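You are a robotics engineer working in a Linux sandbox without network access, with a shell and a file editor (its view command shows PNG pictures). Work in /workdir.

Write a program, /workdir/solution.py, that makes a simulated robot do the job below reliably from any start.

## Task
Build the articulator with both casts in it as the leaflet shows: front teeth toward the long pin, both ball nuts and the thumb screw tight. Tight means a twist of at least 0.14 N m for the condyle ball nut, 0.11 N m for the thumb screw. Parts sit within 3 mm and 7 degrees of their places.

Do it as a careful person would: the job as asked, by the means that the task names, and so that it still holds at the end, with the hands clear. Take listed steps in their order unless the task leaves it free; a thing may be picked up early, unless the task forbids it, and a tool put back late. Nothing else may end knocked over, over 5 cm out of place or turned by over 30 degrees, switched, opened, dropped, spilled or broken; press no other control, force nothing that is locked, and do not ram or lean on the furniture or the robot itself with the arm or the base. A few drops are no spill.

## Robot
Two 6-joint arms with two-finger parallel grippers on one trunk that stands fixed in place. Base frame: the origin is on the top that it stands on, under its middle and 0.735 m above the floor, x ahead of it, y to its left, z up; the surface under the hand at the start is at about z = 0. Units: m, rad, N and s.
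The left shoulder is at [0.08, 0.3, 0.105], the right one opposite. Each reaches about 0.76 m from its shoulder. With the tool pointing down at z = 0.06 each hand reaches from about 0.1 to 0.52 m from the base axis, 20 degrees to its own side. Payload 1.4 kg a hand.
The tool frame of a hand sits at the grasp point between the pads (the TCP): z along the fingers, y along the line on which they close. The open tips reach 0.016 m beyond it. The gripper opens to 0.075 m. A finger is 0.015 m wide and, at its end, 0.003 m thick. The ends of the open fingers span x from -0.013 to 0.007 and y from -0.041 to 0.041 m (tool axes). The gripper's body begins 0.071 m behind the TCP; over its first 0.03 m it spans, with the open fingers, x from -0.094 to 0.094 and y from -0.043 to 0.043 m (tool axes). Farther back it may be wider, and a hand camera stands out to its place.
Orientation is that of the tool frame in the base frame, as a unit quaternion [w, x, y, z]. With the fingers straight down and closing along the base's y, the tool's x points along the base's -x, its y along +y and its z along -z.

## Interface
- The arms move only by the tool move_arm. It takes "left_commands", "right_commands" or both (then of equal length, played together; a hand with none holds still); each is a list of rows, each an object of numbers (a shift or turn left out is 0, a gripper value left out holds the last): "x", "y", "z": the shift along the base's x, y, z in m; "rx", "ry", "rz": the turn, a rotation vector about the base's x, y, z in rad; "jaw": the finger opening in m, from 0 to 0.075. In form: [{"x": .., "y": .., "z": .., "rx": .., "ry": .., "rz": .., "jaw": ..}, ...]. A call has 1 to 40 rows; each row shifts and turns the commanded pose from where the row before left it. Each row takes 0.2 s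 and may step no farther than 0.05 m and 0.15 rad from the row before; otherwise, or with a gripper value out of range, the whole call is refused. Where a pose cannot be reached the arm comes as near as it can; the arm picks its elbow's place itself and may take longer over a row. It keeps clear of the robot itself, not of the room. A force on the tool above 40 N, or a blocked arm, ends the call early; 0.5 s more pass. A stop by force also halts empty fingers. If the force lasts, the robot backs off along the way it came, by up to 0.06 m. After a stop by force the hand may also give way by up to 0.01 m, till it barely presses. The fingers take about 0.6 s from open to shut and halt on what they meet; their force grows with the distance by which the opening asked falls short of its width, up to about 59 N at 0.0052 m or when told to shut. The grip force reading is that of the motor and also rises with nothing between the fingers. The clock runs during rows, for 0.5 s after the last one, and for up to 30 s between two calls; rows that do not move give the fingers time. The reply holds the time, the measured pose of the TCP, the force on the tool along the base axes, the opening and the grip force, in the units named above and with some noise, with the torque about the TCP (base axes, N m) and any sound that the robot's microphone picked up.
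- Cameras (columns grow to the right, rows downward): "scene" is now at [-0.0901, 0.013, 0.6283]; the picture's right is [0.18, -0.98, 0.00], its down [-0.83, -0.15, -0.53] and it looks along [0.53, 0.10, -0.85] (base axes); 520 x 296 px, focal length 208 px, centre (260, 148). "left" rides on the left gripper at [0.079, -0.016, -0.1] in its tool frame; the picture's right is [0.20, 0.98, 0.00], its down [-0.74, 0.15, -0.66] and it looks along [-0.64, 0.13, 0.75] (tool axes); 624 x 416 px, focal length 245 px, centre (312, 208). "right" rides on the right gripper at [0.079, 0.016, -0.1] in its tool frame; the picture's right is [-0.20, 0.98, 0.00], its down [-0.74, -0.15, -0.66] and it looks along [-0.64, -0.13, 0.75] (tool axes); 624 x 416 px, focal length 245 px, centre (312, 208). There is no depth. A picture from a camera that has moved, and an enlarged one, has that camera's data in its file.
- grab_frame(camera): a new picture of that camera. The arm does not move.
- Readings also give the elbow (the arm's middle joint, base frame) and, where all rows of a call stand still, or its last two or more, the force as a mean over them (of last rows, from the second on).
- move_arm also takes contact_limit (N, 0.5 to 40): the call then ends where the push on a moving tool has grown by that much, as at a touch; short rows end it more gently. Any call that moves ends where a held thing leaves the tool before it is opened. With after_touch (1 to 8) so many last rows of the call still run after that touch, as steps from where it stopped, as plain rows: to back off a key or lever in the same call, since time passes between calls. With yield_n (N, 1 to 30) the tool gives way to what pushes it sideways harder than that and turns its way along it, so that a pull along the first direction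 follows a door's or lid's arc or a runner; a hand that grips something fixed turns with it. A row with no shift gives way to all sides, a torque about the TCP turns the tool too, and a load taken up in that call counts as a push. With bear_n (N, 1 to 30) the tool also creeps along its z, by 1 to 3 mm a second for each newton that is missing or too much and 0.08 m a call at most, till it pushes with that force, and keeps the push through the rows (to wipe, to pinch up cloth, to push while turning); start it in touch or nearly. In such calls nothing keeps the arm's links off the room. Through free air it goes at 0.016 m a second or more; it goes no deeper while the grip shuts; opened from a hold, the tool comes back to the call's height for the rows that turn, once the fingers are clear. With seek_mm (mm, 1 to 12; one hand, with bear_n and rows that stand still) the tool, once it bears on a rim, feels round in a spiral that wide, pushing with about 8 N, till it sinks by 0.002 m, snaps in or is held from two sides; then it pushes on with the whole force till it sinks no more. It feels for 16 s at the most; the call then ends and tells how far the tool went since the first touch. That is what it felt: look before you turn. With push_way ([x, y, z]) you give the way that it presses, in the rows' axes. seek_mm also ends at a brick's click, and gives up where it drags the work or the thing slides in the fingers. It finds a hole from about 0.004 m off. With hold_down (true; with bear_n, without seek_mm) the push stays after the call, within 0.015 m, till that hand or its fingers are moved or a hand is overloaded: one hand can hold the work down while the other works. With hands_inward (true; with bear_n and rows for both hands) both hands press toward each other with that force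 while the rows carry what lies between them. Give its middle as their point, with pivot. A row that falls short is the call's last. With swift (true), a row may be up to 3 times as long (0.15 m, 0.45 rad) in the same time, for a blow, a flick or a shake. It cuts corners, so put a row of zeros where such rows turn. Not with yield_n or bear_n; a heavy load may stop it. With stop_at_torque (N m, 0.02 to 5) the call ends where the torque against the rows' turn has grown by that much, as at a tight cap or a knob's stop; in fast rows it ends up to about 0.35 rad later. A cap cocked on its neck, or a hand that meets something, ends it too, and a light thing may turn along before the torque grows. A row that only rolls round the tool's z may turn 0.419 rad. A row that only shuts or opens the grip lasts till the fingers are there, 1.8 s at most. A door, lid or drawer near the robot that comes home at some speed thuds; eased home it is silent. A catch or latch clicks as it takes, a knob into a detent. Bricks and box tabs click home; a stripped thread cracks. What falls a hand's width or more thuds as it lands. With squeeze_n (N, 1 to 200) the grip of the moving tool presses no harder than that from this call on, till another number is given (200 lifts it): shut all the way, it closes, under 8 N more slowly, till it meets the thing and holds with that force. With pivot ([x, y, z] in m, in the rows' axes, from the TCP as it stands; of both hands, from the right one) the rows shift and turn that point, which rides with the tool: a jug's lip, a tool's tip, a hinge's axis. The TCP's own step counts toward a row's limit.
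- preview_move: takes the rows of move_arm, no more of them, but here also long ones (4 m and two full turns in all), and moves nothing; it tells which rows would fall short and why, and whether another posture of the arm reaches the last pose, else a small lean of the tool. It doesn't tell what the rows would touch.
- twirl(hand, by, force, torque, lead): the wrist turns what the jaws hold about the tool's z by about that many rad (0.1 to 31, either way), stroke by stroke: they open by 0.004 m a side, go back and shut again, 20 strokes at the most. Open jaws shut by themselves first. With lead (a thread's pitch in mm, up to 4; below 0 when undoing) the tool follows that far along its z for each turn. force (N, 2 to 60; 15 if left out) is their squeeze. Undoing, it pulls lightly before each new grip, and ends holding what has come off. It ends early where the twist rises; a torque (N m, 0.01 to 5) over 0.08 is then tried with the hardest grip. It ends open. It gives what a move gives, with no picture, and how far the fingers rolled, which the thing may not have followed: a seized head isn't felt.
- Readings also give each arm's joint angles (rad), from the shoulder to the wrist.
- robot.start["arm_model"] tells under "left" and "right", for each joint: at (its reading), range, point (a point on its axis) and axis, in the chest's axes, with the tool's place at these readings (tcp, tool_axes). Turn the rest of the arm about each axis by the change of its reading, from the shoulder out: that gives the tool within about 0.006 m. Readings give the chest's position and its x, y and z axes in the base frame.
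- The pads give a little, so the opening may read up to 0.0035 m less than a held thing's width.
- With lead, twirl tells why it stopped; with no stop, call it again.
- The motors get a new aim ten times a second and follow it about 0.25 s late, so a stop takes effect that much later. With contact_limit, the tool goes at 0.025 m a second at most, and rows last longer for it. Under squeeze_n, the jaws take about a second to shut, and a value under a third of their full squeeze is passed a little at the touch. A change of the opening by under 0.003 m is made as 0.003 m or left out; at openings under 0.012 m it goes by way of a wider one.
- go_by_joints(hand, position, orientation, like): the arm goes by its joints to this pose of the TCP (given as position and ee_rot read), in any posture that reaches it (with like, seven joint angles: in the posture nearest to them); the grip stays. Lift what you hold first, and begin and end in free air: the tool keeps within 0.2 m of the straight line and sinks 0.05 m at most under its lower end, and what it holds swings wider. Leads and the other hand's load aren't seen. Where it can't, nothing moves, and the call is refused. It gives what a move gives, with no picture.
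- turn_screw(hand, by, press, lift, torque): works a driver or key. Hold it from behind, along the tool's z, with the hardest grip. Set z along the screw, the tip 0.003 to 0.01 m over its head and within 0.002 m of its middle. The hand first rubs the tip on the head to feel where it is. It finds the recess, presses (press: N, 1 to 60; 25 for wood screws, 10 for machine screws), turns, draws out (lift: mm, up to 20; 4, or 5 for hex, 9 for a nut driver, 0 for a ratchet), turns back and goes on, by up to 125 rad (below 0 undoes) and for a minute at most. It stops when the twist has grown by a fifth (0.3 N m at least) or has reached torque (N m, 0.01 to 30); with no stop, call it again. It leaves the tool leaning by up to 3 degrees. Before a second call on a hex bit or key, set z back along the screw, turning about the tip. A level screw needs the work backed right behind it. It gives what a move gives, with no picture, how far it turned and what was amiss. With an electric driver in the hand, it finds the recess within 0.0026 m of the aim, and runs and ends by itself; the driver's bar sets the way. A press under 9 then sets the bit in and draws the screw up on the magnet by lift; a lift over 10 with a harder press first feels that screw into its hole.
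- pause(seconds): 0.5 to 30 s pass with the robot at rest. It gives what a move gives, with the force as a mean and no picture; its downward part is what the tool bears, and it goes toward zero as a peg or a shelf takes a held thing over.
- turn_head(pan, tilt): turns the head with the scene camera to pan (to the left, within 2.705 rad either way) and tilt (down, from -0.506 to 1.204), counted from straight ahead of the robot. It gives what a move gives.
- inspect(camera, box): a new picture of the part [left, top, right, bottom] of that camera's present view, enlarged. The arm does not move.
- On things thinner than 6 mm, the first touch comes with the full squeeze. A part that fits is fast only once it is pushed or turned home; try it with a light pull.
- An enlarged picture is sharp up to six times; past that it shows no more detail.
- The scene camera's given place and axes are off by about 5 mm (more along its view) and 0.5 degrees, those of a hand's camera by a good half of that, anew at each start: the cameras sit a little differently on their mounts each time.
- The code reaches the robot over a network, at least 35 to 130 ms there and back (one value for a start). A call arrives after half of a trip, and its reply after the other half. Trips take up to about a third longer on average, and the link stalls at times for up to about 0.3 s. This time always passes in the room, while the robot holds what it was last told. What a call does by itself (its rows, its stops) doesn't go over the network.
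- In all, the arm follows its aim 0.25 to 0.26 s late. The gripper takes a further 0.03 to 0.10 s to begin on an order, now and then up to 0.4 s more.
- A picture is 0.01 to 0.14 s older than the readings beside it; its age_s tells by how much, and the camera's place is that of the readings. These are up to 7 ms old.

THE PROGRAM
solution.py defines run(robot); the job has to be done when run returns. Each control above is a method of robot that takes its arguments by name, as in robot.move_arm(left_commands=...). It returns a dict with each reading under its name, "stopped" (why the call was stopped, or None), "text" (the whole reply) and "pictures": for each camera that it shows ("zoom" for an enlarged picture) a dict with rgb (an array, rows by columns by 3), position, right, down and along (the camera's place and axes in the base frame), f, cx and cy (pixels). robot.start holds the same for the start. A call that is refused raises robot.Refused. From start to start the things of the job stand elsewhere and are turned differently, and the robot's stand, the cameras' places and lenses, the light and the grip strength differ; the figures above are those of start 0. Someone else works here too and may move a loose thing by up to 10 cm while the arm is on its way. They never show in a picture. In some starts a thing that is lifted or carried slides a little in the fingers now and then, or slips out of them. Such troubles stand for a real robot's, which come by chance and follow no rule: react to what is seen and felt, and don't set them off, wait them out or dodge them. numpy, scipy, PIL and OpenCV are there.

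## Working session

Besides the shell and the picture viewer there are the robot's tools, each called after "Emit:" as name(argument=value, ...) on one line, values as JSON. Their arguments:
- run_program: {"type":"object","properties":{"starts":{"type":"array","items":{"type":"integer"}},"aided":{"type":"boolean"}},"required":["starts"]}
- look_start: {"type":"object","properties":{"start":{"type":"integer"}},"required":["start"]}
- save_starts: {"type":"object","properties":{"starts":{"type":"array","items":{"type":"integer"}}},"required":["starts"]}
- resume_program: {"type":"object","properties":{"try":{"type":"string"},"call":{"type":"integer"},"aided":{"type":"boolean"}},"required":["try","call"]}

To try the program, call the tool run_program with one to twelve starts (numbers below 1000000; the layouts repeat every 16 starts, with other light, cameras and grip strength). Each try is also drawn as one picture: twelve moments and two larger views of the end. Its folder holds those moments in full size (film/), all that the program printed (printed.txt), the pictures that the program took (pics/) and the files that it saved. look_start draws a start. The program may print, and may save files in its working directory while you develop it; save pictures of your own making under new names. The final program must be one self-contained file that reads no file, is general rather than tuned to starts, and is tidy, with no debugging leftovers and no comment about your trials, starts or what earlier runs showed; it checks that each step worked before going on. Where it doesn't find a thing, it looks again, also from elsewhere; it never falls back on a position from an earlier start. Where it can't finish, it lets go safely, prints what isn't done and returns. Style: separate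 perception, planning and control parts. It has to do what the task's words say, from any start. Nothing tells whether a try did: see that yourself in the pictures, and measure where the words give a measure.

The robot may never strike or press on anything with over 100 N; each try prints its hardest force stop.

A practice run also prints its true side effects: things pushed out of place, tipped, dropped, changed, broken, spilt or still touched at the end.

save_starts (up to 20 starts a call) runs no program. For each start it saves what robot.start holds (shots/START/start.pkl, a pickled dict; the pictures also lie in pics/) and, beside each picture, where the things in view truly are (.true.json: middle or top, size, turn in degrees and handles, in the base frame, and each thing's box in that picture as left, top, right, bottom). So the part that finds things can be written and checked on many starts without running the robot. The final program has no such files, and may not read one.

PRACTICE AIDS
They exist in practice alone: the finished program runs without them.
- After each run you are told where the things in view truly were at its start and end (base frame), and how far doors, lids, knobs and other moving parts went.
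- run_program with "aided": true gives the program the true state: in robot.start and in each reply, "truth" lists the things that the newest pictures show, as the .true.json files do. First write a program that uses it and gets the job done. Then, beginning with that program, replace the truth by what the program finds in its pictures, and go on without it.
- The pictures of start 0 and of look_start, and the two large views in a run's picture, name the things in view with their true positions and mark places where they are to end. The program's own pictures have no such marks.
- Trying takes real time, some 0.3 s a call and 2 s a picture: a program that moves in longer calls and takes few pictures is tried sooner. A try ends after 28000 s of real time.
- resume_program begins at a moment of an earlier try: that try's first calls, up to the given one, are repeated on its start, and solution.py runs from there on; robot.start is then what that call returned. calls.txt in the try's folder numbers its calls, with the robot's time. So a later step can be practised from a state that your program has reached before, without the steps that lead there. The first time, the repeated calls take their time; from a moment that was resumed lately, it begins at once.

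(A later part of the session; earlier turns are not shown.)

```bash
cd /workdir/dev; cat src/h_plan.py src/i_arm.py
```

```text
# =============================================================================================
# Planning
# =============================================================================================

class Mishap(Exception):
    """A step went wrong in a way that another try may mend."""


class Unfinished(Exception):
    """The job cannot go on."""


def gap(a, A, b, B, enough):
    """The distance between two shapes at these poses; beyond `enough` it is not worked out."""
    least = enough
    for one, other, T in ((a, b, inverse(B) @ A), (b, a, inverse(A) @ B)):
        if norm(apply(T, one.middle) - other.middle) > one.radius + other.radius + enough:
            break
        points = apply(T, one.cloud)
        near = points[((points > other.low - enough) & (points < other.high + enough)).all(1)]
        if len(near):
            least = min(least, other.distance(near))
    return least


def lowest(shape, T):
    return float((shape.cloud @ T[2, :3]).min() + T[2, 3])


def highest(shape, T):
    return float((shape.cloud @ T[2, :3]).max() + T[2, 3])


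def holding(grip, heading, tilt):
    """The pose of the tool, in a part's frame, for a grip."""
    R = tool_axes(heading, tilt)
    height = grip.z - (FINGERTIP @ R[2]).min()
    reach = (grip.z + grip.depth - height) / R[2, 2]
    return pose(R, np.r_[[grip.x, 0] - reach * R[:2, 2], height])


class Grasp:
    """How a hand takes a part: `hold` is the pose of the tool in the part's frame."""

    def __init__(self, hand, grip, hold):
        self.hand, self.grip, self.hold = hand, grip, hold
        self.opening = min(WIDEST, grip.width + 14 * MM)

    def likeness(self, other):
        angle = norm(difference(self.hold, other.hold)[3:])
        return (self.hand is other.hand) * max(0.0, 1 - angle / (35 * DEG))


class Planner:
    """Chooses grasps and ways that the arms can reach and that keep clear of everything."""

    MARGIN = 0.07
    ENOUGH = 25 * MM
    ARRIVAL, LIFT = 14 * MM, 25 * MM
    TILTS = np.arange(0, 56, 5) * DEG

    def __init__(self, scene):
        self.scene = scene

    def standing(self, but):
        """(shape, pose, extra distance) of the things that stand about."""
        return ([(t.shape, t.T, 0.0) for t in self.scene.things() if t is not but]
                + [(LEAFLET, self.scene.leaflet.T, 3 * MM)])

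    def obstacles(self, hand):
        other = self.scene.other(hand)
        return self.standing(hand.load) + [(b.shape, b.T, 10 * MM)
                                           for b in other.fingers + [other.wrist] + other.links]

    def headroom(self, points, but=None):
        """How far the points have to rise to be clear above what stands round them."""
        rise = 0.0
        for thing in self.scene.things():
            if thing is not but:
                cloud = thing.cloud()
                beside = cdist(cloud[:, :2], points[:, :2]) < 16 * MM
                rise = np.max((cloud[:, 2:] - points[:, 2])[beside] + 10 * MM, initial=rise)
        return rise

    def room(self, hand, T, width, obstacles, load=None):
        """The least distance from the obstacles with the tool at T; bulky pieces count as nearer."""
        pieces = [(shape, T @ pose(None, [0, side * width / 2, 0]), 0.0)
                  for side, shape in FINGERS.items()]
        pieces.append((hand.wrist.shape, T, 5 * MM))
        pieces += [(shape, frame, 8 * MM) for shape, frame in
                   zip(LINKS[1:], hand.chain.frames(hand.chain.joints(T))[1:])]
        least = min(self.ENOUGH, lowest(hand.wrist.shape, T) - BOARD_TOP - 5 * MM)
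        if load is not None:
            pieces.append((load.shape, T @ load.local, 0.0))
        for a, A, extra in pieces:
            for b, B, more in obstacles:
                least = min(least, gap(a, A, b, B, least + extra + more) - extra - more)
        return least

    # ---- grasps

    def strain(self, hand, error, poses, least=MARGIN):
        """A cost for coming near the ends of the joints' ranges."""
        margin = min(hand.chain.margin(moved(T, -error)) for T in poses)
        if margin < least:
            return math.inf
        q = hand.chain.joints(poses[0])
        return 12 * max(0.0, 0.22 - margin) + 0.25 * q[5] ** 2 + 0.4 * q[4] ** 2

    def crowding(self, hand, poses, width, obstacles, least=1.5 * MM):
        """A cost for coming near other things."""
        room = min(self.room(hand, T, width, obstacles) for T in poses)
        return math.inf if room < least else 3 * max(0.0, 1 - room / (10 * MM)) ** 2

    def seatings(self, part, seat, travel, hold):
        """Each turn that the part may have at a seat, with the tool's poses there and above."""
        kind = part.kind
        for turn in np.arange(kind.turns) * math.pi if kind.turns else kind.grips[0].headings:
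            T = seat @ pose(rot_z(turn)) @ hold
            yield turn, [T, shifted(T, (travel + self.ARRIVAL) * UP)]

    def options(self, hand, part):
        """(strain, grasp, poses at the pick, poses at the seat) of the grasps within reach."""
        kind, seat = part.kind, self.scene.seat(part)
        errors = [hand.error_near(T[:3, 3]) for T in (part.T, seat)]
        lift = max(self.LIFT, self.headroom(part.cloud(), part))
        for grip, tilt in itertools.product(kind.grips, self.TILTS):
            off_board = max(0.0, BOARD_TOP + 1.5 * MM - apply(part.T, [grip.x, 0, grip.z])[2])
            picks = []
            for heading in grip.headings:
                hold = shifted(holding(grip, heading, tilt), min(off_board, grip.depth) * UP)
                poses = [part.T @ hold, shifted(part.T @ hold, lift * UP)]
                picks.append((self.strain(hand, errors[0], poses), hold, poses))
            for pick_cost, hold, pick in sorted(picks, key=lambda p: p[0])[:9]:
                if pick_cost == math.inf:
                    break
                for _, place in self.seatings(part, seat, kind.travel, hold):
                    cost = pick_cost + self.strain(hand, errors[1], place) + grip.cost(tilt)
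                    if cost < math.inf:
                        yield cost, Grasp(hand, grip, hold), pick, place

    def grasp(self, part, failed):
        """The best grasp with which a hand can bring the part to its seat, unlike the failed ones."""
        options = [(cost + sum(grasp.likeness(f) for f in failed), grasp, pick, place)
                   for hand in self.scene.hands
                   for cost, grasp, pick, place in self.options(hand, part)]
        things, known = self.standing(part), {}

        def crowding(grasp, poses, width):
            key = (grasp.hand.side, poses[0].round(5).tobytes())
            if key not in known:
                known[key] = self.crowding(grasp.hand, poses, width, things)
            return known[key]

        best = (math.inf, None)
        for cost, grasp, pick, place in sorted(options, key=lambda o: o[0]):
            if cost >= best[0]:
                break
            cost += crowding(grasp, pick, grasp.opening)
            if cost < best[0]:
                cost += crowding(grasp, place, grasp.grip.width + RELEASE)
            best = min(best, (cost, grasp), key=lambda b: b[0])
        if best[1] is None:
            raise Unfinished(f"no hand can bring the {part.name} to its place")
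        return best[1]

    def turn_at(self, hand, seat, travel):
        """The best turn for the hand's load at a seat, as the load lies in the fingers now."""
        error, things = hand.error_near(seat[:3, 3]), self.standing(hand.load)
        costs = []
        for turn, poses in self.seatings(hand.load, seat, travel, inverse(hand.load.local)):
            cost = self.strain(hand, error, poses, 0.0)
            if cost < math.inf:
                cost += self.crowding(hand, poses, hand.width + RELEASE, things, -1.5 * MM)
            costs.append((cost, turn))
        if min(costs)[0] == math.inf:
            raise Mishap(f"the {hand.load.name} lies badly in the fingers")
        return min(costs)[1]

    def sweep(self, part):
        """(hand, tilt, first heading, last heading) for the longest strokes on a threaded part."""
        grip, centre = part.kind.grips[0], pose(None, part.position)
        things, drop = self.standing(part), -self.scene.height(part) * UP
        nearest = min(self.scene.hands, key=lambda h: norm(h.position - part.position))
        best = (0.0, None)
        for hand, tilt in itertools.product(self.scene.hands, self.TILTS[:9]):
            error, out = hand.error_near(part.position), part.position - hand.chain.foot
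            run = []
            for heading in math.atan2(out[1], out[0]) + np.arange(90, -91, -7.5) * DEG:
                T = centre @ holding(grip, heading, tilt)
                cost = self.strain(hand, error, [T, shifted(T, 3 * MM * UP)])
                free = cost < 2.2 and self.crowding(hand, [shifted(T, drop)], WIDEST / 2, things) < 2.2
                run = run[-17:] + [heading] if free else []
                worth = min(len(run) - 1, 16) * (1 - 0.7 * tilt) * (1.0 if hand is nearest else 0.7)
                if worth > best[0]:
                    best = (worth, (hand, tilt, run[0], run[-1]))
        if best[1] is None:
            raise Unfinished(f"no hand can turn the {part.name}")
        return best[1]

    # ---- ways

    def raised(self, hand, T, height, back=0.0, margin=1.5 * MARGIN):
        """A pose above T and nearer the shoulder, tilted as far as the arm needs to reach it."""
        out = unit((T[:3, 3] - hand.chain.foot) * [1, 1, 0])
        T = shifted(T, max(0.0, height - T[2, 3]) * UP - back * out)
        poses = [turned(T, np.cross(out, UP) * a, T[:3, 3]) for a in np.arange(0, 41, 2) * DEG]
        return max(poses, key=lambda P: min(hand.chain.margin(P), margin))

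    def lookout(self, hand, point):
        """A pose from which the hand's camera has a wide view round a point of the board."""
        out = (point - hand.chain.foot) * [1, 1, 0]
        place = hand.chain.foot * [1, 1, 0] + unit(out) * np.clip(norm(out) - 0.1, 0.16, 0.4)
        return self.raised(hand, pose(tool_axes(math.atan2(out[1], out[0]), 0), place), 0.18)

    @staticmethod
    def by_joints(chain, poses):
        """Closely spaced poses on the way that joins these with even motions of the joints."""
        out = []
        for A, B in zip(poses, poses[1:]):
            a, b, change = chain.joints(A), chain.joints(B), difference(A, B)
            count = math.ceil(max(norm(change[:3]) / (12 * MM), np.abs(b - a).max() / 0.06, 1))
            out += [chain.forward(a + (b - a) * k / count) for k in range(1, count + 1)]
        return out

    def route(self, hand, start, goal, width):
        """Poses, as they are read, from the start to the goal through free air."""
        obstacles = self.obstacles(hand)
        errors = [hand.deviation.predict(T)[0] for T in (start, goal)]

        def room(T, share):
            T = moved(T, errors[0] + share * (errors[1] - errors[0]))
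            ends = [(FINGERS[1], T)] + ([(hand.load.shape, T @ hand.load.local)] if hand.load else [])
            return min(self.room(hand, T, width, obstacles, hand.load),
                       0.5 * (min(lowest(*end) for end in ends) - BOARD_TOP))

        ends = [(start, room(start, 0)), (goal, room(goal, 1))]
        level, best = max(start[2, 3], goal[2, 3]), (math.inf, None)
        for rise, back in ((None, 0), (0, 0), (25, 0), (50, 20), (80, 50), (120, 90)):
            via = [] if rise is None else [self.raised(hand, T, level + rise * MM, back * MM)
                                           for T in (start, goal)]
            if any(hand.chain.margin(T) < 0.03 for T in via):
                continue
            way, lack = self.by_joints(hand.chain, [start] + via + [goal]), 0.0
            for k in range(0, len(way) - 1, 2):
                need = min([20 * MM] + [free + 0.25 * norm((way[k] - T)[:3, 3]) for T, free in ends])
                lack = max(lack, need - room(way[k], k / len(way)))
                if lack >= best[0]:
                    break
            best = min(best, (lack, way), key=lambda b: b[0])
            if lack < 3 * MM:
                break
        if best[0] > 14 * MM:
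            raise Mishap(f"the {hand.side} arm has no free way")
        return best[1]


# =============================================================================================
# Control
# =============================================================================================

def near(change, across, along, angle):
    """Whether a difference of poses is within so many mm level and upright, and degrees."""
    return (norm(change[:2]) <= across * MM and abs(change[2]) <= along * MM
            and norm(change[3:]) <= angle * DEG)


class Arm:
    """Moves one hand.

    The soft joints leave the tool off its command by `sag`, which is learnt on the way, and by
    what their friction holds back.  `aim` is the pose that would be read without that friction.
    """

    AXES = ("x", "y", "z", "rx", "ry", "rz")
    STRIDE, TURN = 35 * MM, 0.145
    SHAKE = np.array([2, 2, 2, 4, 4, 4]) * 1e-3
    FADING = (6, -5, 4, -3, 2, -1, 0, 0, 0)

    def __init__(self, robot, hand, planner):
        self.robot, self.hand, self.planner = robot, hand, planner
        self.command, self.sag = hand.read, np.zeros(6)
        self.reply = None

    @property
    def aim(self):
        return moved(self.command, self.sag)

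    def take(self, reply):
        self.reply = reply
        for hand in self.planner.scene.hands:
            hand.update(reply)

    def send(self, rows, **options):
        """Plays rows; it is a mishap if they end early, or if the load is lost."""
        hand, load = self.hand, self.hand.load
        for first in range(0, len(rows), 40):
            options[hand.side + "_commands"] = rows[first:first + 40]
            self.take(self.robot.move_arm(**options))
            ended = self.reply["stopped"] or "out of reach" in self.reply["text"]
            if ended:
                self.command = moved(hand.read, -self.sag)
            if load and hand.width < hand.load_width - 4 * MM:
                self.planner.scene.lose(load)
                raise Mishap(f"the {load.name} slipped out of the fingers")
            if ended:
                raise Mishap(f"the {hand.side} arm stopped short")

    def follow(self, reads, jaw=None, **options):
        """Goes through poses that are given as they will be read."""
        rows = []
        for T in reads:
            goal = moved(T, -self.sag)
            change = difference(self.command, goal)
            count = math.ceil(max(norm(change[:3]) / self.STRIDE, norm(change[3:]) / self.TURN, 1))
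            rows += [dict(zip(self.AXES, (change / count).tolist())) for _ in range(count)]
            self.command = goal
        if jaw is not None:
            rows[0]["jaw"] = float(jaw)
        self.send(rows, **options)

    def learn_sag(self, scatter):
        """Takes a miss in free air as sag, as far as it exceeds the scatter of such moves."""
        miss = difference(self.aim, self.hand.read)
        self.sag = self.sag + miss * (1 - 0.6 / (1 + (norm(miss[:3]) / (2 * scatter)) ** 2))

    def line(self, read, stride=8 * MM):
        change = difference(self.aim, read)
        count = math.ceil(max(norm(change[:3]) / stride, norm(change[3:]) / 0.06, 1))
        return [between(self.aim, read, k / count) for k in range(1, count + 1)]

    def shaking(self, read):
        """A fading tremble of all the joints, which frees them from their friction."""
        chain = self.hand.chain
        q = chain.joints(read)
        J = chain.jacobian(q)[:3]
        swing = min((self.SHAKE * s for s in itertools.product((1, -1), repeat=6)),
                    key=lambda s: norm(J @ s))
        return [chain.forward(q + size * swing) for size in self.FADING]

    def grip(self, opening, **options):
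        self.send([{"jaw": float(opening)}, {}], **options)

    def move(self, T, stride=8 * MM):
        """Goes straight to a true pose."""
        read = self.hand.reading_for(T)
        self.follow(self.line(read, stride) + [read])

    def settle(self, T, across, along, angle, tries=3):
        """Goes straight to a true pose in free air, and comes to rest within these bounds of it."""
        for _ in range(tries):
            read = self.hand.reading_for(T)
            self.follow(self.line(read) + self.shaking(read))
            self.learn_sag(0.8 * MM)
            if near(difference(self.hand.T, T), across, along, angle):
                break

    def travel(self, read, jaw=None):
        """Goes round what is in the way, to a pose given as it will be read."""
        hand = self.hand
        way = self.planner.route(hand, hand.read, read, max(hand.width, jaw or 0.0))
        self.follow(way[:2] + way[3:-3:2] + way[2:][-3:] + [read], jaw)
        self.learn_sag(3 * MM)

    def withdraw(self, least=0.0):
        """Goes straight up till the fingertips and the load are clear of what is round them."""
        hand = self.hand
        points = [apply(f.T, f.shape.cloud[f.shape.cloud[:, 2] > 0]) for f in hand.fingers]
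        points = np.concatenate(points + ([hand.load.cloud()] if hand.load else []))
        rise = max(least, self.planner.headroom(points, hand.load))
        read = self.planner.raised(hand, hand.read, hand.read[2, 3] + rise, margin=0.04)
        self.follow(self.line(read) + [read])
```

```bash
cd /workdir/dev; cat src/i_fit.py src/i_screw.py src/j_job.py; cat harness.py build.py ed.py
```

```text
class Picking:
    """Takes a part up with a planned grasp, looking on the way."""

    def __init__(self, scene, arm, part, grasp):
        self.scene, self.arm, self.hand, self.part, self.grasp = scene, arm, arm.hand, part, grasp
        self.planned = part.T

    def goal(self, height=0.0):
        T = self.part.T
        return shifted((upright(T) if lean_of(T) < 3 * DEG else T) @ self.grasp.hold, height * UP)

    def look(self):
        part = self.part
        if not self.scene.confirms(self.scene.look(self.hand, part), part):
            self.scene.lose(part)
        if not part.pose_known or norm(part.position - self.planned[:3, 3]) > 10 * MM:
            raise Mishap(f"the {part.name} is not where it was")

    def run(self):
        arm, hand, part, grip = self.arm, self.hand, self.part, self.grasp.grip
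        height = highest(part.shape, part.T) + 22 * MM - lowest(FINGERS[1], self.goal())
        above = arm.planner.raised(hand, hand.reading_for(self.goal()), self.goal(height)[2, 3])
        arm.travel(above, self.grasp.opening)
        self.look()
        arm.move(self.goal(height - 15 * MM))
        for lift in (4, 0, 0):
            arm.settle(self.goal(lift * MM), 1.0, 0.8 + lift, 0.7)
            self.look()
            if near(difference(hand.T, self.goal()), 1.2, 1.0, 1.0):
                break
        arm.grip(0.0, squeeze_n=part.kind.squeeze)
        if not -5 * MM < hand.width - grip.width < 2 * MM:
            arm.grip(self.grasp.opening)
            raise Mishap(f"the fingers missed the {part.name}")
        self.scene.take_up(hand, part, grip)
        arm.withdraw(Planner.LIFT)
        self.scene.look(hand, part)


class Fitting:
    """Brings the part that an arm holds down onto its seat."""

    HOVER = 3 * MM

    def __init__(self, scene, arm):
        self.scene, self.arm, self.hand, self.part = scene, arm, arm.hand, arm.hand.load
        self.touch, self.rest, self.turn = self.part.kind.travel, self.part.kind.thread, 0.0

    def seat(self):
        return self.scene.seat(self.part)

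    def goal(self, height):
        """The hand's true pose with the part so high above its seat."""
        return shifted(self.seat() @ pose(rot_z(self.turn)), height * UP) @ inverse(self.part.local)

    def height(self):
        return self.part.position[2] - self.seat()[2, 3]

    def joint(self):
        cloud = self.part.shape.cloud
        low = apply(self.part.T, cloud[cloud[:, 2] < 40 * MM])
        return np.r_[low, low - 20 * MM * UP]

    def look(self, slide=0.5):
        scene = self.scene
        self.part.loosen(slide, 1.6 * slide)
        scene.base.loosen(0.5, 0.3)
        fit = scene.look(self.hand, self.part, self.joint, overhead=True)
        if not fit.trusted or not scene.base.pose_known:
            scene.lose(scene.base)
            raise Mishap("the articulator is not where it was")

    def arrive(self):
        self.turn = self.arm.planner.turn_at(self.hand, self.seat(), self.touch)
        self.arm.travel(self.hand.reading_for(self.goal(self.touch + Planner.ARRIVAL)))
        self.look(1.5)

    def align(self, height):
        for k in range(4):
            self.arm.settle(self.goal(height), 0.6, 1.6, 0.6)
            self.look()
            if near(difference(self.hand.T, self.goal(height)), 0.7 + 0.1 * k, 2.2, 0.9):
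                break

    def sink(self, height, stride=3 * MM, stir=0.0):
        """Goes down to a height, stirs round in a circle there if asked, and trembles."""
        read = self.hand.reading_for(self.goal(height))
        ring = [shifted(read, stir * rot_z(a)[0]) for a in np.arange(12) * math.pi / 4 if stir]
        self.arm.follow(self.arm.line(read, stride) + ring + self.arm.shaking(read))
        self.look()

    def get_past(self, ledge):
        """Lines the part up above a height at which it may catch, and sinks it below that."""
        for attempt in range(5):
            self.align(ledge + self.HOVER)
            for stir in (0.0, 2 * MM)[:attempt + 1]:
                self.sink(ledge - 5 * MM, stir=stir)
                if self.height() < ledge - 2 * MM:
                    return
            self.arm.move(shifted(self.hand.T, 6 * MM * UP))
        raise Mishap(f"the {self.part.name} doesn't go on")

    def lower(self):
        self.get_past(self.touch)
        while (before := self.height()) > self.rest + 16 * MM:
            aim = max(self.rest + 6 * MM, before - 22 * MM)
            self.sink(aim, 5 * MM)
            if self.height() > aim + 7 * MM:
                self.get_past(self.height())
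        for deeper, stir in ((2 * MM, 0.0), (5 * MM, 1.5 * MM)):
            if self.height() > self.rest + 0.7 * MM + stir:
                self.sink(self.rest - deeper, stir=stir)
        if self.height() > self.rest + 3.5 * MM:
            self.get_past(self.height())
            self.sink(self.rest - 2 * MM)

    def release(self):
        scene, arm, hand, part = self.scene, self.arm, self.hand, self.part
        arm.follow([between(arm.aim, hand.read, 0.7)])
        scene.put_down(hand, part)
        arm.grip(min(WIDEST, hand.width + 1.5 * MM + RELEASE))
        arm.withdraw()
        if not scene.confirms(scene.look(hand, part, overhead=True), part):
            scene.lose(part)

    def run(self):
        self.arrive()
        self.lower()
        self.release()
        if not self.scene.is_seated(self.part):
            raise Mishap(f"the {self.part.name} doesn't sit right")


class PuttingBack(Fitting):
    """Returns the part that an arm holds to where it first was taken from."""

    def seat(self):
        return self.part.home

    def run(self):
        part = self.part
        self.touch = self.arm.planner.headroom(apply(part.home, part.shape.cloud), part) - 10 * MM
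        self.touch, self.rest = max(self.touch, 4 * MM), 0.0
        self.arrive()
        self.lower()
        self.release()
        part.attach(None)


class Screwing:
    """Runs a threaded part down in strokes about its own axis, and tightens it."""

    PITCH = 1.0 * MM
    LIGHT, HARDEST = 14.0, 200.0
    NEARLY_DOWN = 1.3 * MM
    FRICTION = 0.09

    def __init__(self, scene, arm, part, tilt, first, last):
        self.scene, self.arm, self.hand, self.part = scene, arm, arm.hand, part
        self.grip, self.tilt = part.kind.grips[0], tilt
        self.headings = np.linspace(first, last, 1 + math.ceil((first - last) / 0.135))
        self.opening = self.grip.width + 11 * MM
        self.sags, self.level = None, scene.height(part)

    def goal(self, heading):
        centre = np.r_[self.part.position[:2], self.scene.seat(self.part)[2, 3] + self.level]
        return pose(None, centre) @ holding(self.grip, heading, self.tilt)

    def look(self):
        self.part.doubt(resting(0.2, 0.1, 1.0, 0.3))
        self.scene.base.loosen(0.7, 0.4)
        fit = self.scene.look(self.hand, self.part, overhead=True)
        if not fit.trusted or not self.scene.base.pose_known:
            self.scene.lose(self.scene.base)
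            raise Mishap("the articulator is not where it was")
        self.level = self.scene.height(self.part)

    def arrive(self):
        goal = self.goal(self.headings[-1])
        above = self.arm.planner.raised(self.hand, self.hand.reading_for(goal), goal[2, 3] + 35 * MM)
        self.arm.travel(above, self.opening)
        self.look()
        self.arm.move(self.goal(self.headings[-1]))

    def rehearse(self):
        """With open fingers, learns how the hand lies and sags along the stroke."""
        arm, hand = self.arm, self.hand
        stops, sags = [len(self.headings) - 1, len(self.headings) // 2, 0], []
        for start, stop in zip(stops[:1] + stops, stops):
            way = self.headings[stop:start + 1][::-1]
            arm.follow([hand.reading_for(self.goal(h)) for h in way])
            self.look()
            arm.settle(self.goal(way[-1]), 0.8, 1.2, 0.7)
            sags.append(arm.sag)
        self.sags = np.polyfit(self.headings[stops], np.array(sags), 2)

    def turn(self, headings, pitch, rest=0):
        """Goes through these headings, sinking by the pitch for each whole turn."""
        reads = []
        for heading in headings:
            goal = shifted(self.goal(heading), pitch * (heading - self.headings[0]) / math.tau * UP)
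            reads.append(moved(self.hand.reading_for(goal),
                               self.arm.sag - np.polyval(self.sags, heading)))
        self.arm.follow(reads + reads[-1:] * rest)

    def stroke(self):
        self.arm.grip(0.0, squeeze_n=self.LIGHT)
        self.turn(self.headings[1:], self.PITCH)
        self.back()

    def back(self):
        self.arm.send([{"jaw": self.opening}])
        self.level = max(0.0, self.level - self.PITCH * np.ptp(self.headings) / math.tau)
        self.turn(self.headings[-2::-1], 0.0)

    def run_down(self):
        advance, idle = self.PITCH * np.ptp(self.headings) / math.tau, 0
        while (before := self.level) > self.NEARLY_DOWN:
            strokes = min(4, math.ceil((before - self.NEARLY_DOWN) / advance))
            for _ in range(strokes):
                self.stroke()
            self.look()
            idle = idle + strokes if self.level > before - 0.4 * strokes * advance else 0
            if idle >= 8:
                return

    def tighten(self):
        """Turns step by step with the hardest grip, till the twist is well over what is asked."""
        enough = 1.5 * self.part.kind.torque + self.FRICTION
        for _ in range(8):
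            self.arm.grip(0.0, squeeze_n=self.HARDEST)
            heading, twist = self.headings[0], 0.0
            while heading > self.headings[-1] and twist < enough:
                stride = (5 if twist < self.FRICTION + 0.05 else 2) * DEG
                way = np.maximum(heading - stride * np.arange(1, 3), self.headings[-1])
                self.turn(way, self.PITCH, rest=2)
                heading, twist = way[-1], self.arm.reply[self.hand.side + "_ft_torque"][2]
            if twist >= enough:
                self.turn([heading + 2 * DEG], self.PITCH)
                return True
            self.back()
            self.look()
        return False

    def run(self):
        self.arrive()
        self.rehearse()
        self.run_down()
        tight = self.tighten()
        self.arm.grip(self.opening)
        self.arm.withdraw()
        self.look()
        if not tight or self.level > 2 * MM:
            raise Mishap(f"the {self.part.name} is not down and tight")
        self.part.tight = True


# =============================================================================================
# The job
# =============================================================================================

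class Job:
    PARK = {"left": (1.15, 0.1, 1.55, 1.2, 0, 0), "right": (-0.5, 0.1, 1.55, 1.2, 0, 0)}
    TRIES = 8

    def __init__(self, robot):
        self.robot = robot
        hands = [Hand(side, robot.start) for side in ("left", "right")]
        self.scene = Scene(robot, hands)
        self.planner = Planner(self.scene)
        self.arms = {hand: Arm(robot, hand, self.planner) for hand in hands}
        self.chance, self.done = np.random.default_rng(0), 0

    def park(self, hand):
        goal = hand.chain.forward(self.PARK[hand.side])
        if not near(difference(hand.read, goal), 20, 20, 8):
            self.arms[hand].travel(goal)

    def look_at(self, hand, point):
        self.park(self.scene.other(hand))
        self.arms[hand].travel(self.planner.lookout(hand, point), None if hand.load else WIDEST)
        return self.scene.look(hand)

    def stations(self):
        return apply(self.scene.board.T, [[-0.02, y, 0] for y in (-0.12, -0.28, 0.05, 0.2, 0.33)])

    def nearest_hand(self, point):
        return min(self.scene.hands, key=lambda h: norm(h.chain.foot - point) + bool(h.load))

    def survey(self):
        """Finds the board by the scene camera, and the kit by that and by the hands' cameras."""
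        scene = self.scene
        for hand, arm in self.arms.items():
            scene.calibrate(hand, self.robot.start["pictures"][hand.side])
            way = [hand.read, self.planner.raised(hand, hand.read, 0.19, 20 * MM),
                   hand.chain.forward(self.PARK[hand.side])]
            arm.follow(self.planner.by_joints(hand.chain, way)[::-2][::-1])
        for pan, tilt in ((0.2, 1.0), (0.45, 0.85), (-0.05, 1.15)):
            self.robot.turn_head(pan=pan, tilt=tilt)
            view = scene.overview(grid(np.eye(4), *scene.WORK_AREA, 0.2))
            if scene.find_board(view):
                break
        else:
            raise Unfinished("the articulator's base was not found")
        scene.find_kit(view)
        left, right = scene.hands
        for hand, point in zip((right, right, left, left, left), self.stations()):
            fit = self.look_at(hand, point)
            if fit.trusted:
                scene.find_kit(fit.views[0])

    def find(self, part):
        """Looks for a missing part: round where it was last seen, and then all over the board."""
        scene, points = self.scene, self.stations()
        if part.cov is not None:
            last = part.position * [1, 1, 0]
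            ring = [last + 0.07 * rot_z(a)[0] for a in np.arange(3) * math.tau / 3]
            points = [last] + ring + sorted(points, key=lambda p: norm(p - last))
        for point in list(points) + list(self.stations() - [0.08, 0, 0]):
            if part.pose_known:
                return
            aside = self.chance.uniform(-0.015, 0.015, 3)
            fit = self.look_at(self.nearest_hand(point), point + aside)
            if part.kind not in (PIN, SCREW):
                scene.find_stray(fit.views[0], part, point)
            if fit.trusted:
                scene.find_kit(fit.views[0])
        if not part.pose_known:
            raise Unfinished(f"the {part.name} was not found")

    def pick(self, part, failed):
        self.find(part)
        grasp = self.planner.grasp(part, failed)
        self.park(self.scene.other(grasp.hand))
        try:
            Picking(self.scene, self.arms[grasp.hand], part, grasp).run()
        finally:
            if part.pose_known:
                failed.append(grasp)

    def place(self, part):
        Fitting(self.scene, self.arms[part.parent]).run()

    def tighten(self, part):
        hand, *stroke = self.planner.sweep(part)
        self.park(self.scene.other(hand))
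        Screwing(self.scene, self.arms[hand], part, *stroke).run()

    def recover(self):
        """Frees both hands after a mishap: what they hold goes back, and they rise clear."""
        for hand, arm in self.arms.items():
            with contextlib.suppress(Mishap):
                if not hand.load and arm.reply[hand.side + "_grip_force"] > 3:
                    arm.grip(min(WIDEST, hand.width + RELEASE))
                arm.withdraw()
                if hand.load and self.scene.base.pose_known:
                    PuttingBack(self.scene, arm).run()

    def mount(self, part):
        """Fits one part, and tightens it if it has a thread; tries again after a mishap."""
        scene, failed = self.scene, []
        for _ in range(self.TRIES):
            try:
                self.find(scene.base)
                if not scene.is_seated(part):
                    if part.parent not in self.arms:
                        self.pick(part, failed)
                    self.place(part)
                if part.kind.thread and not part.tight:
                    self.tighten(part)
                return
            except Mishap as mishap:
                print(f"Trying again: {mishap}.")
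                self.recover()
        raise Unfinished(f"the {part.name} could not be fitted")

    def build(self):
        for part in self.scene.parts[self.done:]:
            self.mount(part)
            self.done += 1

    def stand_back(self):
        """Lets go of anything still held, and takes both hands away from the work."""
        for hand, arm in self.arms.items():
            with contextlib.suppress(Mishap):
                if hand.load:
                    PuttingBack(self.scene, arm).run()
                arm.withdraw()
                self.park(hand)

    def report(self):
        scene = self.scene
        for part in scene.parts:
            if not scene.is_seated(part):
                print(f"Not done: the {part.name} is not in its place.")
            elif part.kind.thread and not part.tight:
                print(f"Not done: the {part.name} is not tight.")


def run(robot):
    job = Job(robot)
    try:
        job.survey()
        job.build()
    except (Unfinished, Mishap, robot.Refused) as reason:
        print(f"Stopped: {reason}.")
    job.stand_back()
    job.report()
"""dev only: logs, overlays and checkpoints round the real program"""
import pickle,os,time,io,sys,types,traceback,functools
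import lib
from lib import *
from fitlib import overlay
from sheet import sheet
np.set_printoptions(precision=1,suppress=True,linewidth=200)
U=np.array([1e3]*3+[57.3]*3)
class G: n=0;log=None;job=None;looks=0;clock=0;truth=None;keep=False
def log(*a):
    if G.log is None: G.log=open('log.txt','a')
    print(f'{G.n} {G.clock:.0f}s',*a,file=G.log,flush=True)
def V(v,d=1): return '['+' '.join(f'{x:.{d}f}'.replace('0.','.',1) if abs(x)<.95 and d else f'{x:.{d}f}' for x in v)+']'
KNOWN=('clock','left_','right_','chest','head pan','left joints allow','right joints allow')
class Spy:
    def __init__(s,robot): s._r=robot;s.start=robot.start;s.Refused=robot.Refused
    def __getattr__(s,name):
        f=getattr(s._r,name)
        def call(**k):
            r=f(**k);G.n+=1;G.clock=r.get('clock',G.clock);G.truth=r.get('truth',G.truth);G.last=r
            if name not in('grab_frame','inspect'):
                side=k.get('hand') or('right' if 'right_commands' in k and 'left_commands' not in k else 'left')
                extra=[l for l in r['text'].splitlines() if not l.startswith(KNOWN)]
                o={a:(len(b) if a.endswith('commands') else b) for a,b in k.items()}
                lag=''
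                if G.job:
                    arm=next(a for h,a in G.job.arms.items() if h.side==side);lag=difference(arm.aim,tool_pose(r,side))*U
                log('  ',name.replace('move_arm','m'),*[f'{a[0] if a.endswith("commands") else a[:7]}={b}' for a,b in o.items()],V(lag) if G.job else '','F',V(r.get(side+'_mean force',r[side+'_ft_force']),0),'T',r[side+'_ft_torque'][2],'w',round(r[side+'_grip_width']*1e3,1),round(r[side+'_grip_force']),r['stopped'] or '',' | '.join(extra).replace('hand out of reach, approached as far as the arm can','OUT')[:200])
            return r
        return call
def consts():
    d={}
    for k,v in vars(lib).items():
        if isinstance(v,Kind):
            d[k]=v;d[k+'.shape']=v.shape
            for i,g in enumerate(v.grips): d[f'{k}.g{i}']=g
        elif isinstance(v,Shape): d[k]=v
    for i,s in enumerate(LINKS): d[f'L{i}']=s
    for i,s in FINGERS.items(): d[f'F{i}']=s
    for y in(-16,16): d[f'W{y}']=WR[y]
    return d
WR={y:wrist_shape(y) for y in(-16,16)}
def dump(obj,path):
    ids={id(v):k for k,v in consts().items()}
    for h in G.job.scene.hands: ids[id(h.wrist.shape)]='W-16' if h.side=='left' else 'W16'
    class P(pickle.Pickler):
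        def persistent_id(s,o): return 'robot' if o is G.job.robot else ids.get(id(o))
        def reducer_override(s,o):
            if isinstance(o,View): return View,(dict(f=o.f,cx=o.centre[0]+.5,cy=o.centre[1]+.5,rgb=o.rgb),o.camera)
            return NotImplemented
    with open(path,'wb') as f: P(f).dump(obj)
def load(path,robot=None):
    c=consts()
    class Un(pickle.Unpickler):
        def persistent_load(s,k): return robot if k=='robot' else c[k]
    return Un(open(path,'rb')).load()
def checkpoint(tag,*extra):
    os.makedirs('ck',exist_ok=True);dump((G.job,G.n,extra),f'ck/{G.n:04d}.pkl');log('== checkpoint',tag)
def rel(part):
    S=G.job.scene;seat=S.seat(part);d=difference(seat,part.T);R=seat[:3,:3]
    lean=np.cross(UP,part.T[:3,2])@R
    return np.r_[d[:3]@R*1e3,lean[:2]*57.3,wrap(yaw_of(part.T)-yaw_of(seat),math.pi)*57.3 if part.kind.turns else 0]
def install():
    take=Scene.take_in
    def safe(S,fit,hand):
        G.looks+=1;pred=fit.prior[0][0];os.makedirs('ov',exist_ok=True)
        ims=[overlay(v,fit.traces,1,v.camera is not S.head) for v in fit.views];sheet(ims,f'ov/{G.n:04d}.jpg',len(ims))
        anch=S.anchoring(fit,hand);i=fit.free.index(hand.load) if hand.load in fit.free else None
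        take(S,fit,hand)
        low={b.name:(round(s,2),c) for b,(s,c) in fit.verdicts.items() if c>25 and s<.62};t=''
        if i is not None:
            p=hand.load;d=difference(fit.prior[i][0],p.local)*U
            t=f'load {fit.verdicts[p][0]:.2f}/{fit.verdicts[p][1]} mv {norm(d[:3]):.1f},{norm(d[3:]):.1f}'+(f' seat {V(rel(p))}' if norm(rel(p)[:2])<40 else '')
        log('  look',hand.side[0],len(fit.views),f'{anch:.2f}',V(difference(pred,hand.T)[:3]*1e3),t,low or '',*(['base',V(b)] if norm(b:=difference(S.board.T,S.base.T)[[0,1,5]]*U[[0,1,5]])>1.2 else []))
    Scene.take_in=safe
    cf=Scene.confirms
    def confirms(S,fit,p):
        log('  confirm',p.name,'%.2f/%d'%fit.verdicts.get(p,(0,0)));return cf(S,fit,p)
    Scene.confirms=confirms
    cu=Scene.catch_up
    def catch(S,view,p,beat):
        a=p.local;cu(S,view,p,beat);log('  catch_up',p.name,f'{beat:.2f}',V(difference(a,p.local)*U))
    Scene.catch_up=catch
    se=Scene.search
    def search(S,view,p,places,att,cov):
        t=time.process_time();r=se(S,view,p,places,att,cov)
        if view.camera is not S.head or not r: log('  search',p.name,len(places),len(att),r,V(p.position*1e3,0) if r else '',f'{time.process_time()-t:.0f}s')
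        return r
    Scene.search=search
    def pr(*a): log('!!',*a);print(G.n,*a)
    lib.print=pr
    def wrapm(name):
        f=getattr(Job,name)
        @functools.wraps(f)
        def g(J,*a,**k):
            tag=name+' '+' '.join(x.name for x in a if isinstance(x,Part))
            checkpoint(tag,*a)
            r=f(J,*a,**k)
            for x in a:
                if isinstance(x,Part) and x.parent is J.scene.base: log('== after',tag,V(rel(x)))
                break
            return r
        setattr(Job,name,g)
    for n in('pick','place','tighten','recover'):
        if hasattr(Job,n): wrapm(n)
    pg=Planner.grasp
    def grasp(P,part,*a,**k):
        g=pg(P,part,*a,**k)
        if g: log('  grasp',g.hand.side,f'tilt {math.acos(-g.hold[2,2])/DEG:.0f} heading {yaw_of(part.T@g.hold@pose(DOWN))/DEG:.0f} width {g.grip.width*1e3:.0f}')
        return g
    Planner.grasp=grasp
def begin(robot,ck=None):
    install();spy=Spy(robot)
    if ck is None: G.job=Job(spy);return G.job,()
    job,G.n,extra=load(ck,spy);G.job=job
    for a in job.arms.values():
        if 'aim' in a.__dict__: a.command=a.__dict__.pop('aim');a.sag=np.zeros(6)
    return job,extra
def whole(robot,ck=None):
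    J,_=begin(robot,ck)
    try:
        try:
            if not ck: J.survey();log('known',len(J.scene.things()))
            J.build()
        except (Unfinished,Mishap,robot.Refused) as e: lib.print('Stopped:',e)
        checkpoint('end');J.stand_back()
        bad=[p.name for p in J.scene.parts if not J.scene.is_seated(p) or (p.kind.thread and not p.tight)]
        lib.print('not done:',len(bad),bad[:2])
        for p in J.scene.parts: log('final',p.name,V(rel(p)))
    except Exception:
        log(traceback.format_exc()[-1500:]);print(traceback.format_exc()[-300:])
import glob,sys
src=''.join(open(f).read() for f in sorted(glob.glob('/workdir/dev/src/*.py')))
open('/workdir/dev/lib.py','w').write(src)
def sub(f,a,b,n=1):
    f='/workdir/dev/'+f if not f.startswith('/') else f
    s=open(f).read();assert a in s,(f,a);open(f,'w').write(s.replace(a,b,n))
def cut(f,a,b,new):
    """replace from the start of a up to (not including) b; b None = end"""
    f='/workdir/dev/'+f if not f.startswith('/') else f
    s=open(f).read();i=s.index(a);j=len(s) if b is None else s.index(b,i+1);open(f,'w').write(s[:i]+new+s[j:])
```

```bash
cd /workdir; awk '$1>=545 && $1<=580' runs/019_start33/log.txt | cut -c1-210; ls runs/019_start33/ov | awk '$1>="0545" && $1<="0600"' | tr '\n' ' '
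```

```text
545 844s    m l=4 [-.0 -1.1 -1.2 -.5 -.1 2.2] F [-3 1 0] T 0.24 w 18.4 57  
546 845s    m l=4 [.1 -1.1 -1.1 -.6 .1 2.9] F [-2 -0 0] T 0.31 w 18.4 56  
547 846s    m l=1 [.2 -.9 -1.1 -.5 .0 .9] F [3 -1 0] T 0.12 w 18.4 57  
548 847s    m l=2 [-.1 .1 -1.2 -.5 .2 .4] F [0 -0 0] T 0.04 w 31.2 0  
549 849s    m l=6 [.5 .2 -3.5 .3 .5 .1] F [0 1 -1] T 0.02 w 31.2 0  
552 849s   look l 3 0.97 [.1 .6 -.0]   base [1.4 1.5 .8]
552 849s == after tighten ball nut [.2 .5 .3 .5 -.7 .0]
552 849s == checkpoint pick incisal table
552 849s   grasp right tilt 10 heading 41 width 28
553 858s    m l=26 [.9 .5 -.4 -.2 .4 -.0] F [2 2 1] T 0.0 w 31.2 0  
554 862s    m r=17 [.9 -1.4 .4 .0 .1 -.6] F [-2 -2 -2] T -0.05 w 42.0 0  
555 862s   catch_up base 0.74 [.0 .0 .0 .0 .0 .0]
556 862s   look r 2 0.86 [-.2 -1.7 -1.5]  {'cross bar': (0.45, 69), 'ball nut': (0.13, 29), 'wax bite': (0.38, 37)} base [1.4 1.3 .9]
556 862s   confirm incisal table 0.99/201
557 864s    m r=3 [.4 -.7 2.2 .2 -.0 .0] F [0 0 1] T 0.02 w 42.0 0  
558 867s    m r=11 [.2 -.3 -.1 -.0 .2 .1] F [-0 0 -0] T -0.03 w 42.0 0  
559 867s   catch_up base 0.72 [.0 .0 .0 .0 .0 .0]
560 867s   look r 2 0.81 [-.3 1.0 .4]  {'pillar': (0.07, 31), 'cross bar': (0.36, 47), 'ball nut': (0.5, 27), 'upper plate': (0.49, 30)} base [1.3 .9 .9]
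560 867s   confirm incisal table 0.99/208
561 871s    m r=10 [.8 .4 .7 .2 -.1 -.1] F [1 1 0] T -0.01 w 42.0 0  
562 871s   catch_up base 0.72 [.0 .0 .0 .0 .0 .0]
563 871s   look r 2 0.82 [-.0 .0 .0]  {'pillar': (0.14, 28), 'cross bar': (0.34, 46), 'ball nut': (0.2, 32), 'upper plate': (0.5, 26)} base [1.2 .9 1.1]
563 871s   confirm incisal table 0.98/209
564 874s    m squeeze=40.0 r=2 [.2 .1 .2 .1 -.1 .1] F [-0 1 0] T -0.03 w 27.0 34  
565 876s    m r=5 [-1.2 -1.0 -4.1 -.3 .2 -.1] F [0 1 -1] T 0.0 w 27.0 34  
566 876s   catch_up base 0.84 [.0 .0 .0 .0 .0 .0]
567 876s   look r 2 0.82 [-.2 .0 -.2] load 0.95/146 mv 0.5,1.0 {'pillar': (0.24, 33), 'cross bar': (0.18, 65), 'ball nut': (0.27, 29)} base [.9 1.2 1.2]
567 876s == checkpoint place incisal table
568 881s    m r=16 [-.3 -2.9 .3 .1 -.1 -.4] F [-2 -3 -1] T -0.01 w 27.0 34  
569 881s   catch_up incisal table 0.85 [-3.4 .2 .5 2.1 -39.9 -.2]
571 881s   look r 3 0.91 [-2.1 .0 -.8] load 0.92/136 mv 1.1,2.3 seat [-.7 -.3 19.9 33.7 -13.1 .0]  base [.9 1.8 .9]
572 884s    m r=23 [41.0 75.6 31.4 28.9 -11.3 .3] F [3 5 1] T -0.03 w 27.0 34  right OUT: row 4 (row 4: joint 4 at its end (1 is at the shoulder); short by 0.002 m and 0.052 rad)
572 884s !! Trying again: the right arm stopped short.
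572 884s == checkpoint recover 
573 885s    m l=2 [.1 -.4 -.1 .0 -.0 .0] F [0 -1 -2] T 0.01 w 31.2 0  
574 886s    m r=2 [-.4 -.7 -7.1 -1.0 .4 -.0] F [-4 -7 -3] T -0.03 w 27.0 34  
575 890s    m r=17 [-.6 .7 -2.6 .1 -.2 -.2] F [0 1 0] T -0.06 w 27.0 34  
578 890s   look r 3 0.94 [-1.8 -.5 -2.7] load 0.84/121 mv 0.3,1.9  base [1.2 1.7 .9]
579 894s    m r=10 [-.8 -.1 -.3 -.5 -.1 .2] F [1 1 1] T 0.02 w 27.0 34  
580 896s    m r=10 [-.9 -1.1 -.6 -.4 .1 .2] F [-1 -1 1] T -0.04 w 27.0 34  
0552.jpg 0556.jpg 0560.jpg 0563.jpg 0567.jpg 0571.jpg 0578.jpg 0584.jpg 0588.jpg 0594.jpg 0598.jpg 
```

```bash
cd /workdir; cat dev/sheet.py; sed -n '/def overlay/,/^def /p' dev/fitlib.py; ls runs/019_start33; ls runs/019_start33/pics | head -5; ls runs/019_start33/pics | wc -l; sed -n '560,575p' runs/019_start33/calls.txt | cut -c1-200
```

```text
import cv2,numpy as np
def sheet(ims,path,cols=3,scale=1.0,labels=None):
    h=max(i.shape[0] for i in ims);w=max(i.shape[1] for i in ims);out=[]
    for k,i in enumerate(ims):
        c=np.zeros((h,w,3),np.uint8);c[:i.shape[0],:i.shape[1]]=i
        if scale!=1: c=cv2.resize(c,None,fx=scale,fy=scale,interpolation=cv2.INTER_AREA if scale<1 else cv2.INTER_CUBIC)
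        cv2.putText(c,str(k if labels is None else labels[k]),(4,16),0,.5,(255,255,0),1,cv2.LINE_AA);out.append(c)
    while len(out)%cols: out.append(np.zeros_like(out[0]))
    cv2.imwrite(path,np.vstack([np.hstack(out[k:k+cols]) for k in range(0,len(out),cols)])[...,::-1])
def overlay(view,traces,k=2,flip=False):
    im=cv2.resize(((view.rgb/255.)**.75*255).astype(np.uint8),None,fx=k,fy=k,interpolation=cv2.INTER_CUBIC)
    for t in traces:
        if t.view is not view: continue
        px=view.project(apply(t.body.T,t.body.shape.points[t.index]))[0]
        s=t.support() if hasattr(t,'offsets') else np.ones(len(t))
        for (x,y),v in zip((px+.5)*k-.5,s):
            cv2.circle(im,(int(x*8),int(y*8)),8,(0,255,0) if v>.5 else (255,0,0),-1,cv2.LINE_AA,3)
    return im[::-1,::-1].copy() if flip else im
def flat(p,keys): return np.concatenate([np.ravel(np.array(p[k],float)) for k in keys])
calls.txt
ck
film
film.png
log.txt
ov
pics
printed.txt
solution.py
000_left.json
000_left.png
000_right.json
000_right.png
000_scene.json
1380
560 868.3 s inspect
561 871.1 s move_arm
562 871.2 s grab_frame
563 872.1 s inspect
564 874.3 s move_arm
565 875.9 s move_arm
566 876.0 s grab_frame
567 877.0 s inspect
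568 881.1 s move_arm
569 881.2 s grab_frame
570 882.1 s inspect
571 882.2 s inspect
572 883.9 s move_arm
573 884.9 s move_arm
574 886.0 s move_arm
575 890.2 s move_arm
```

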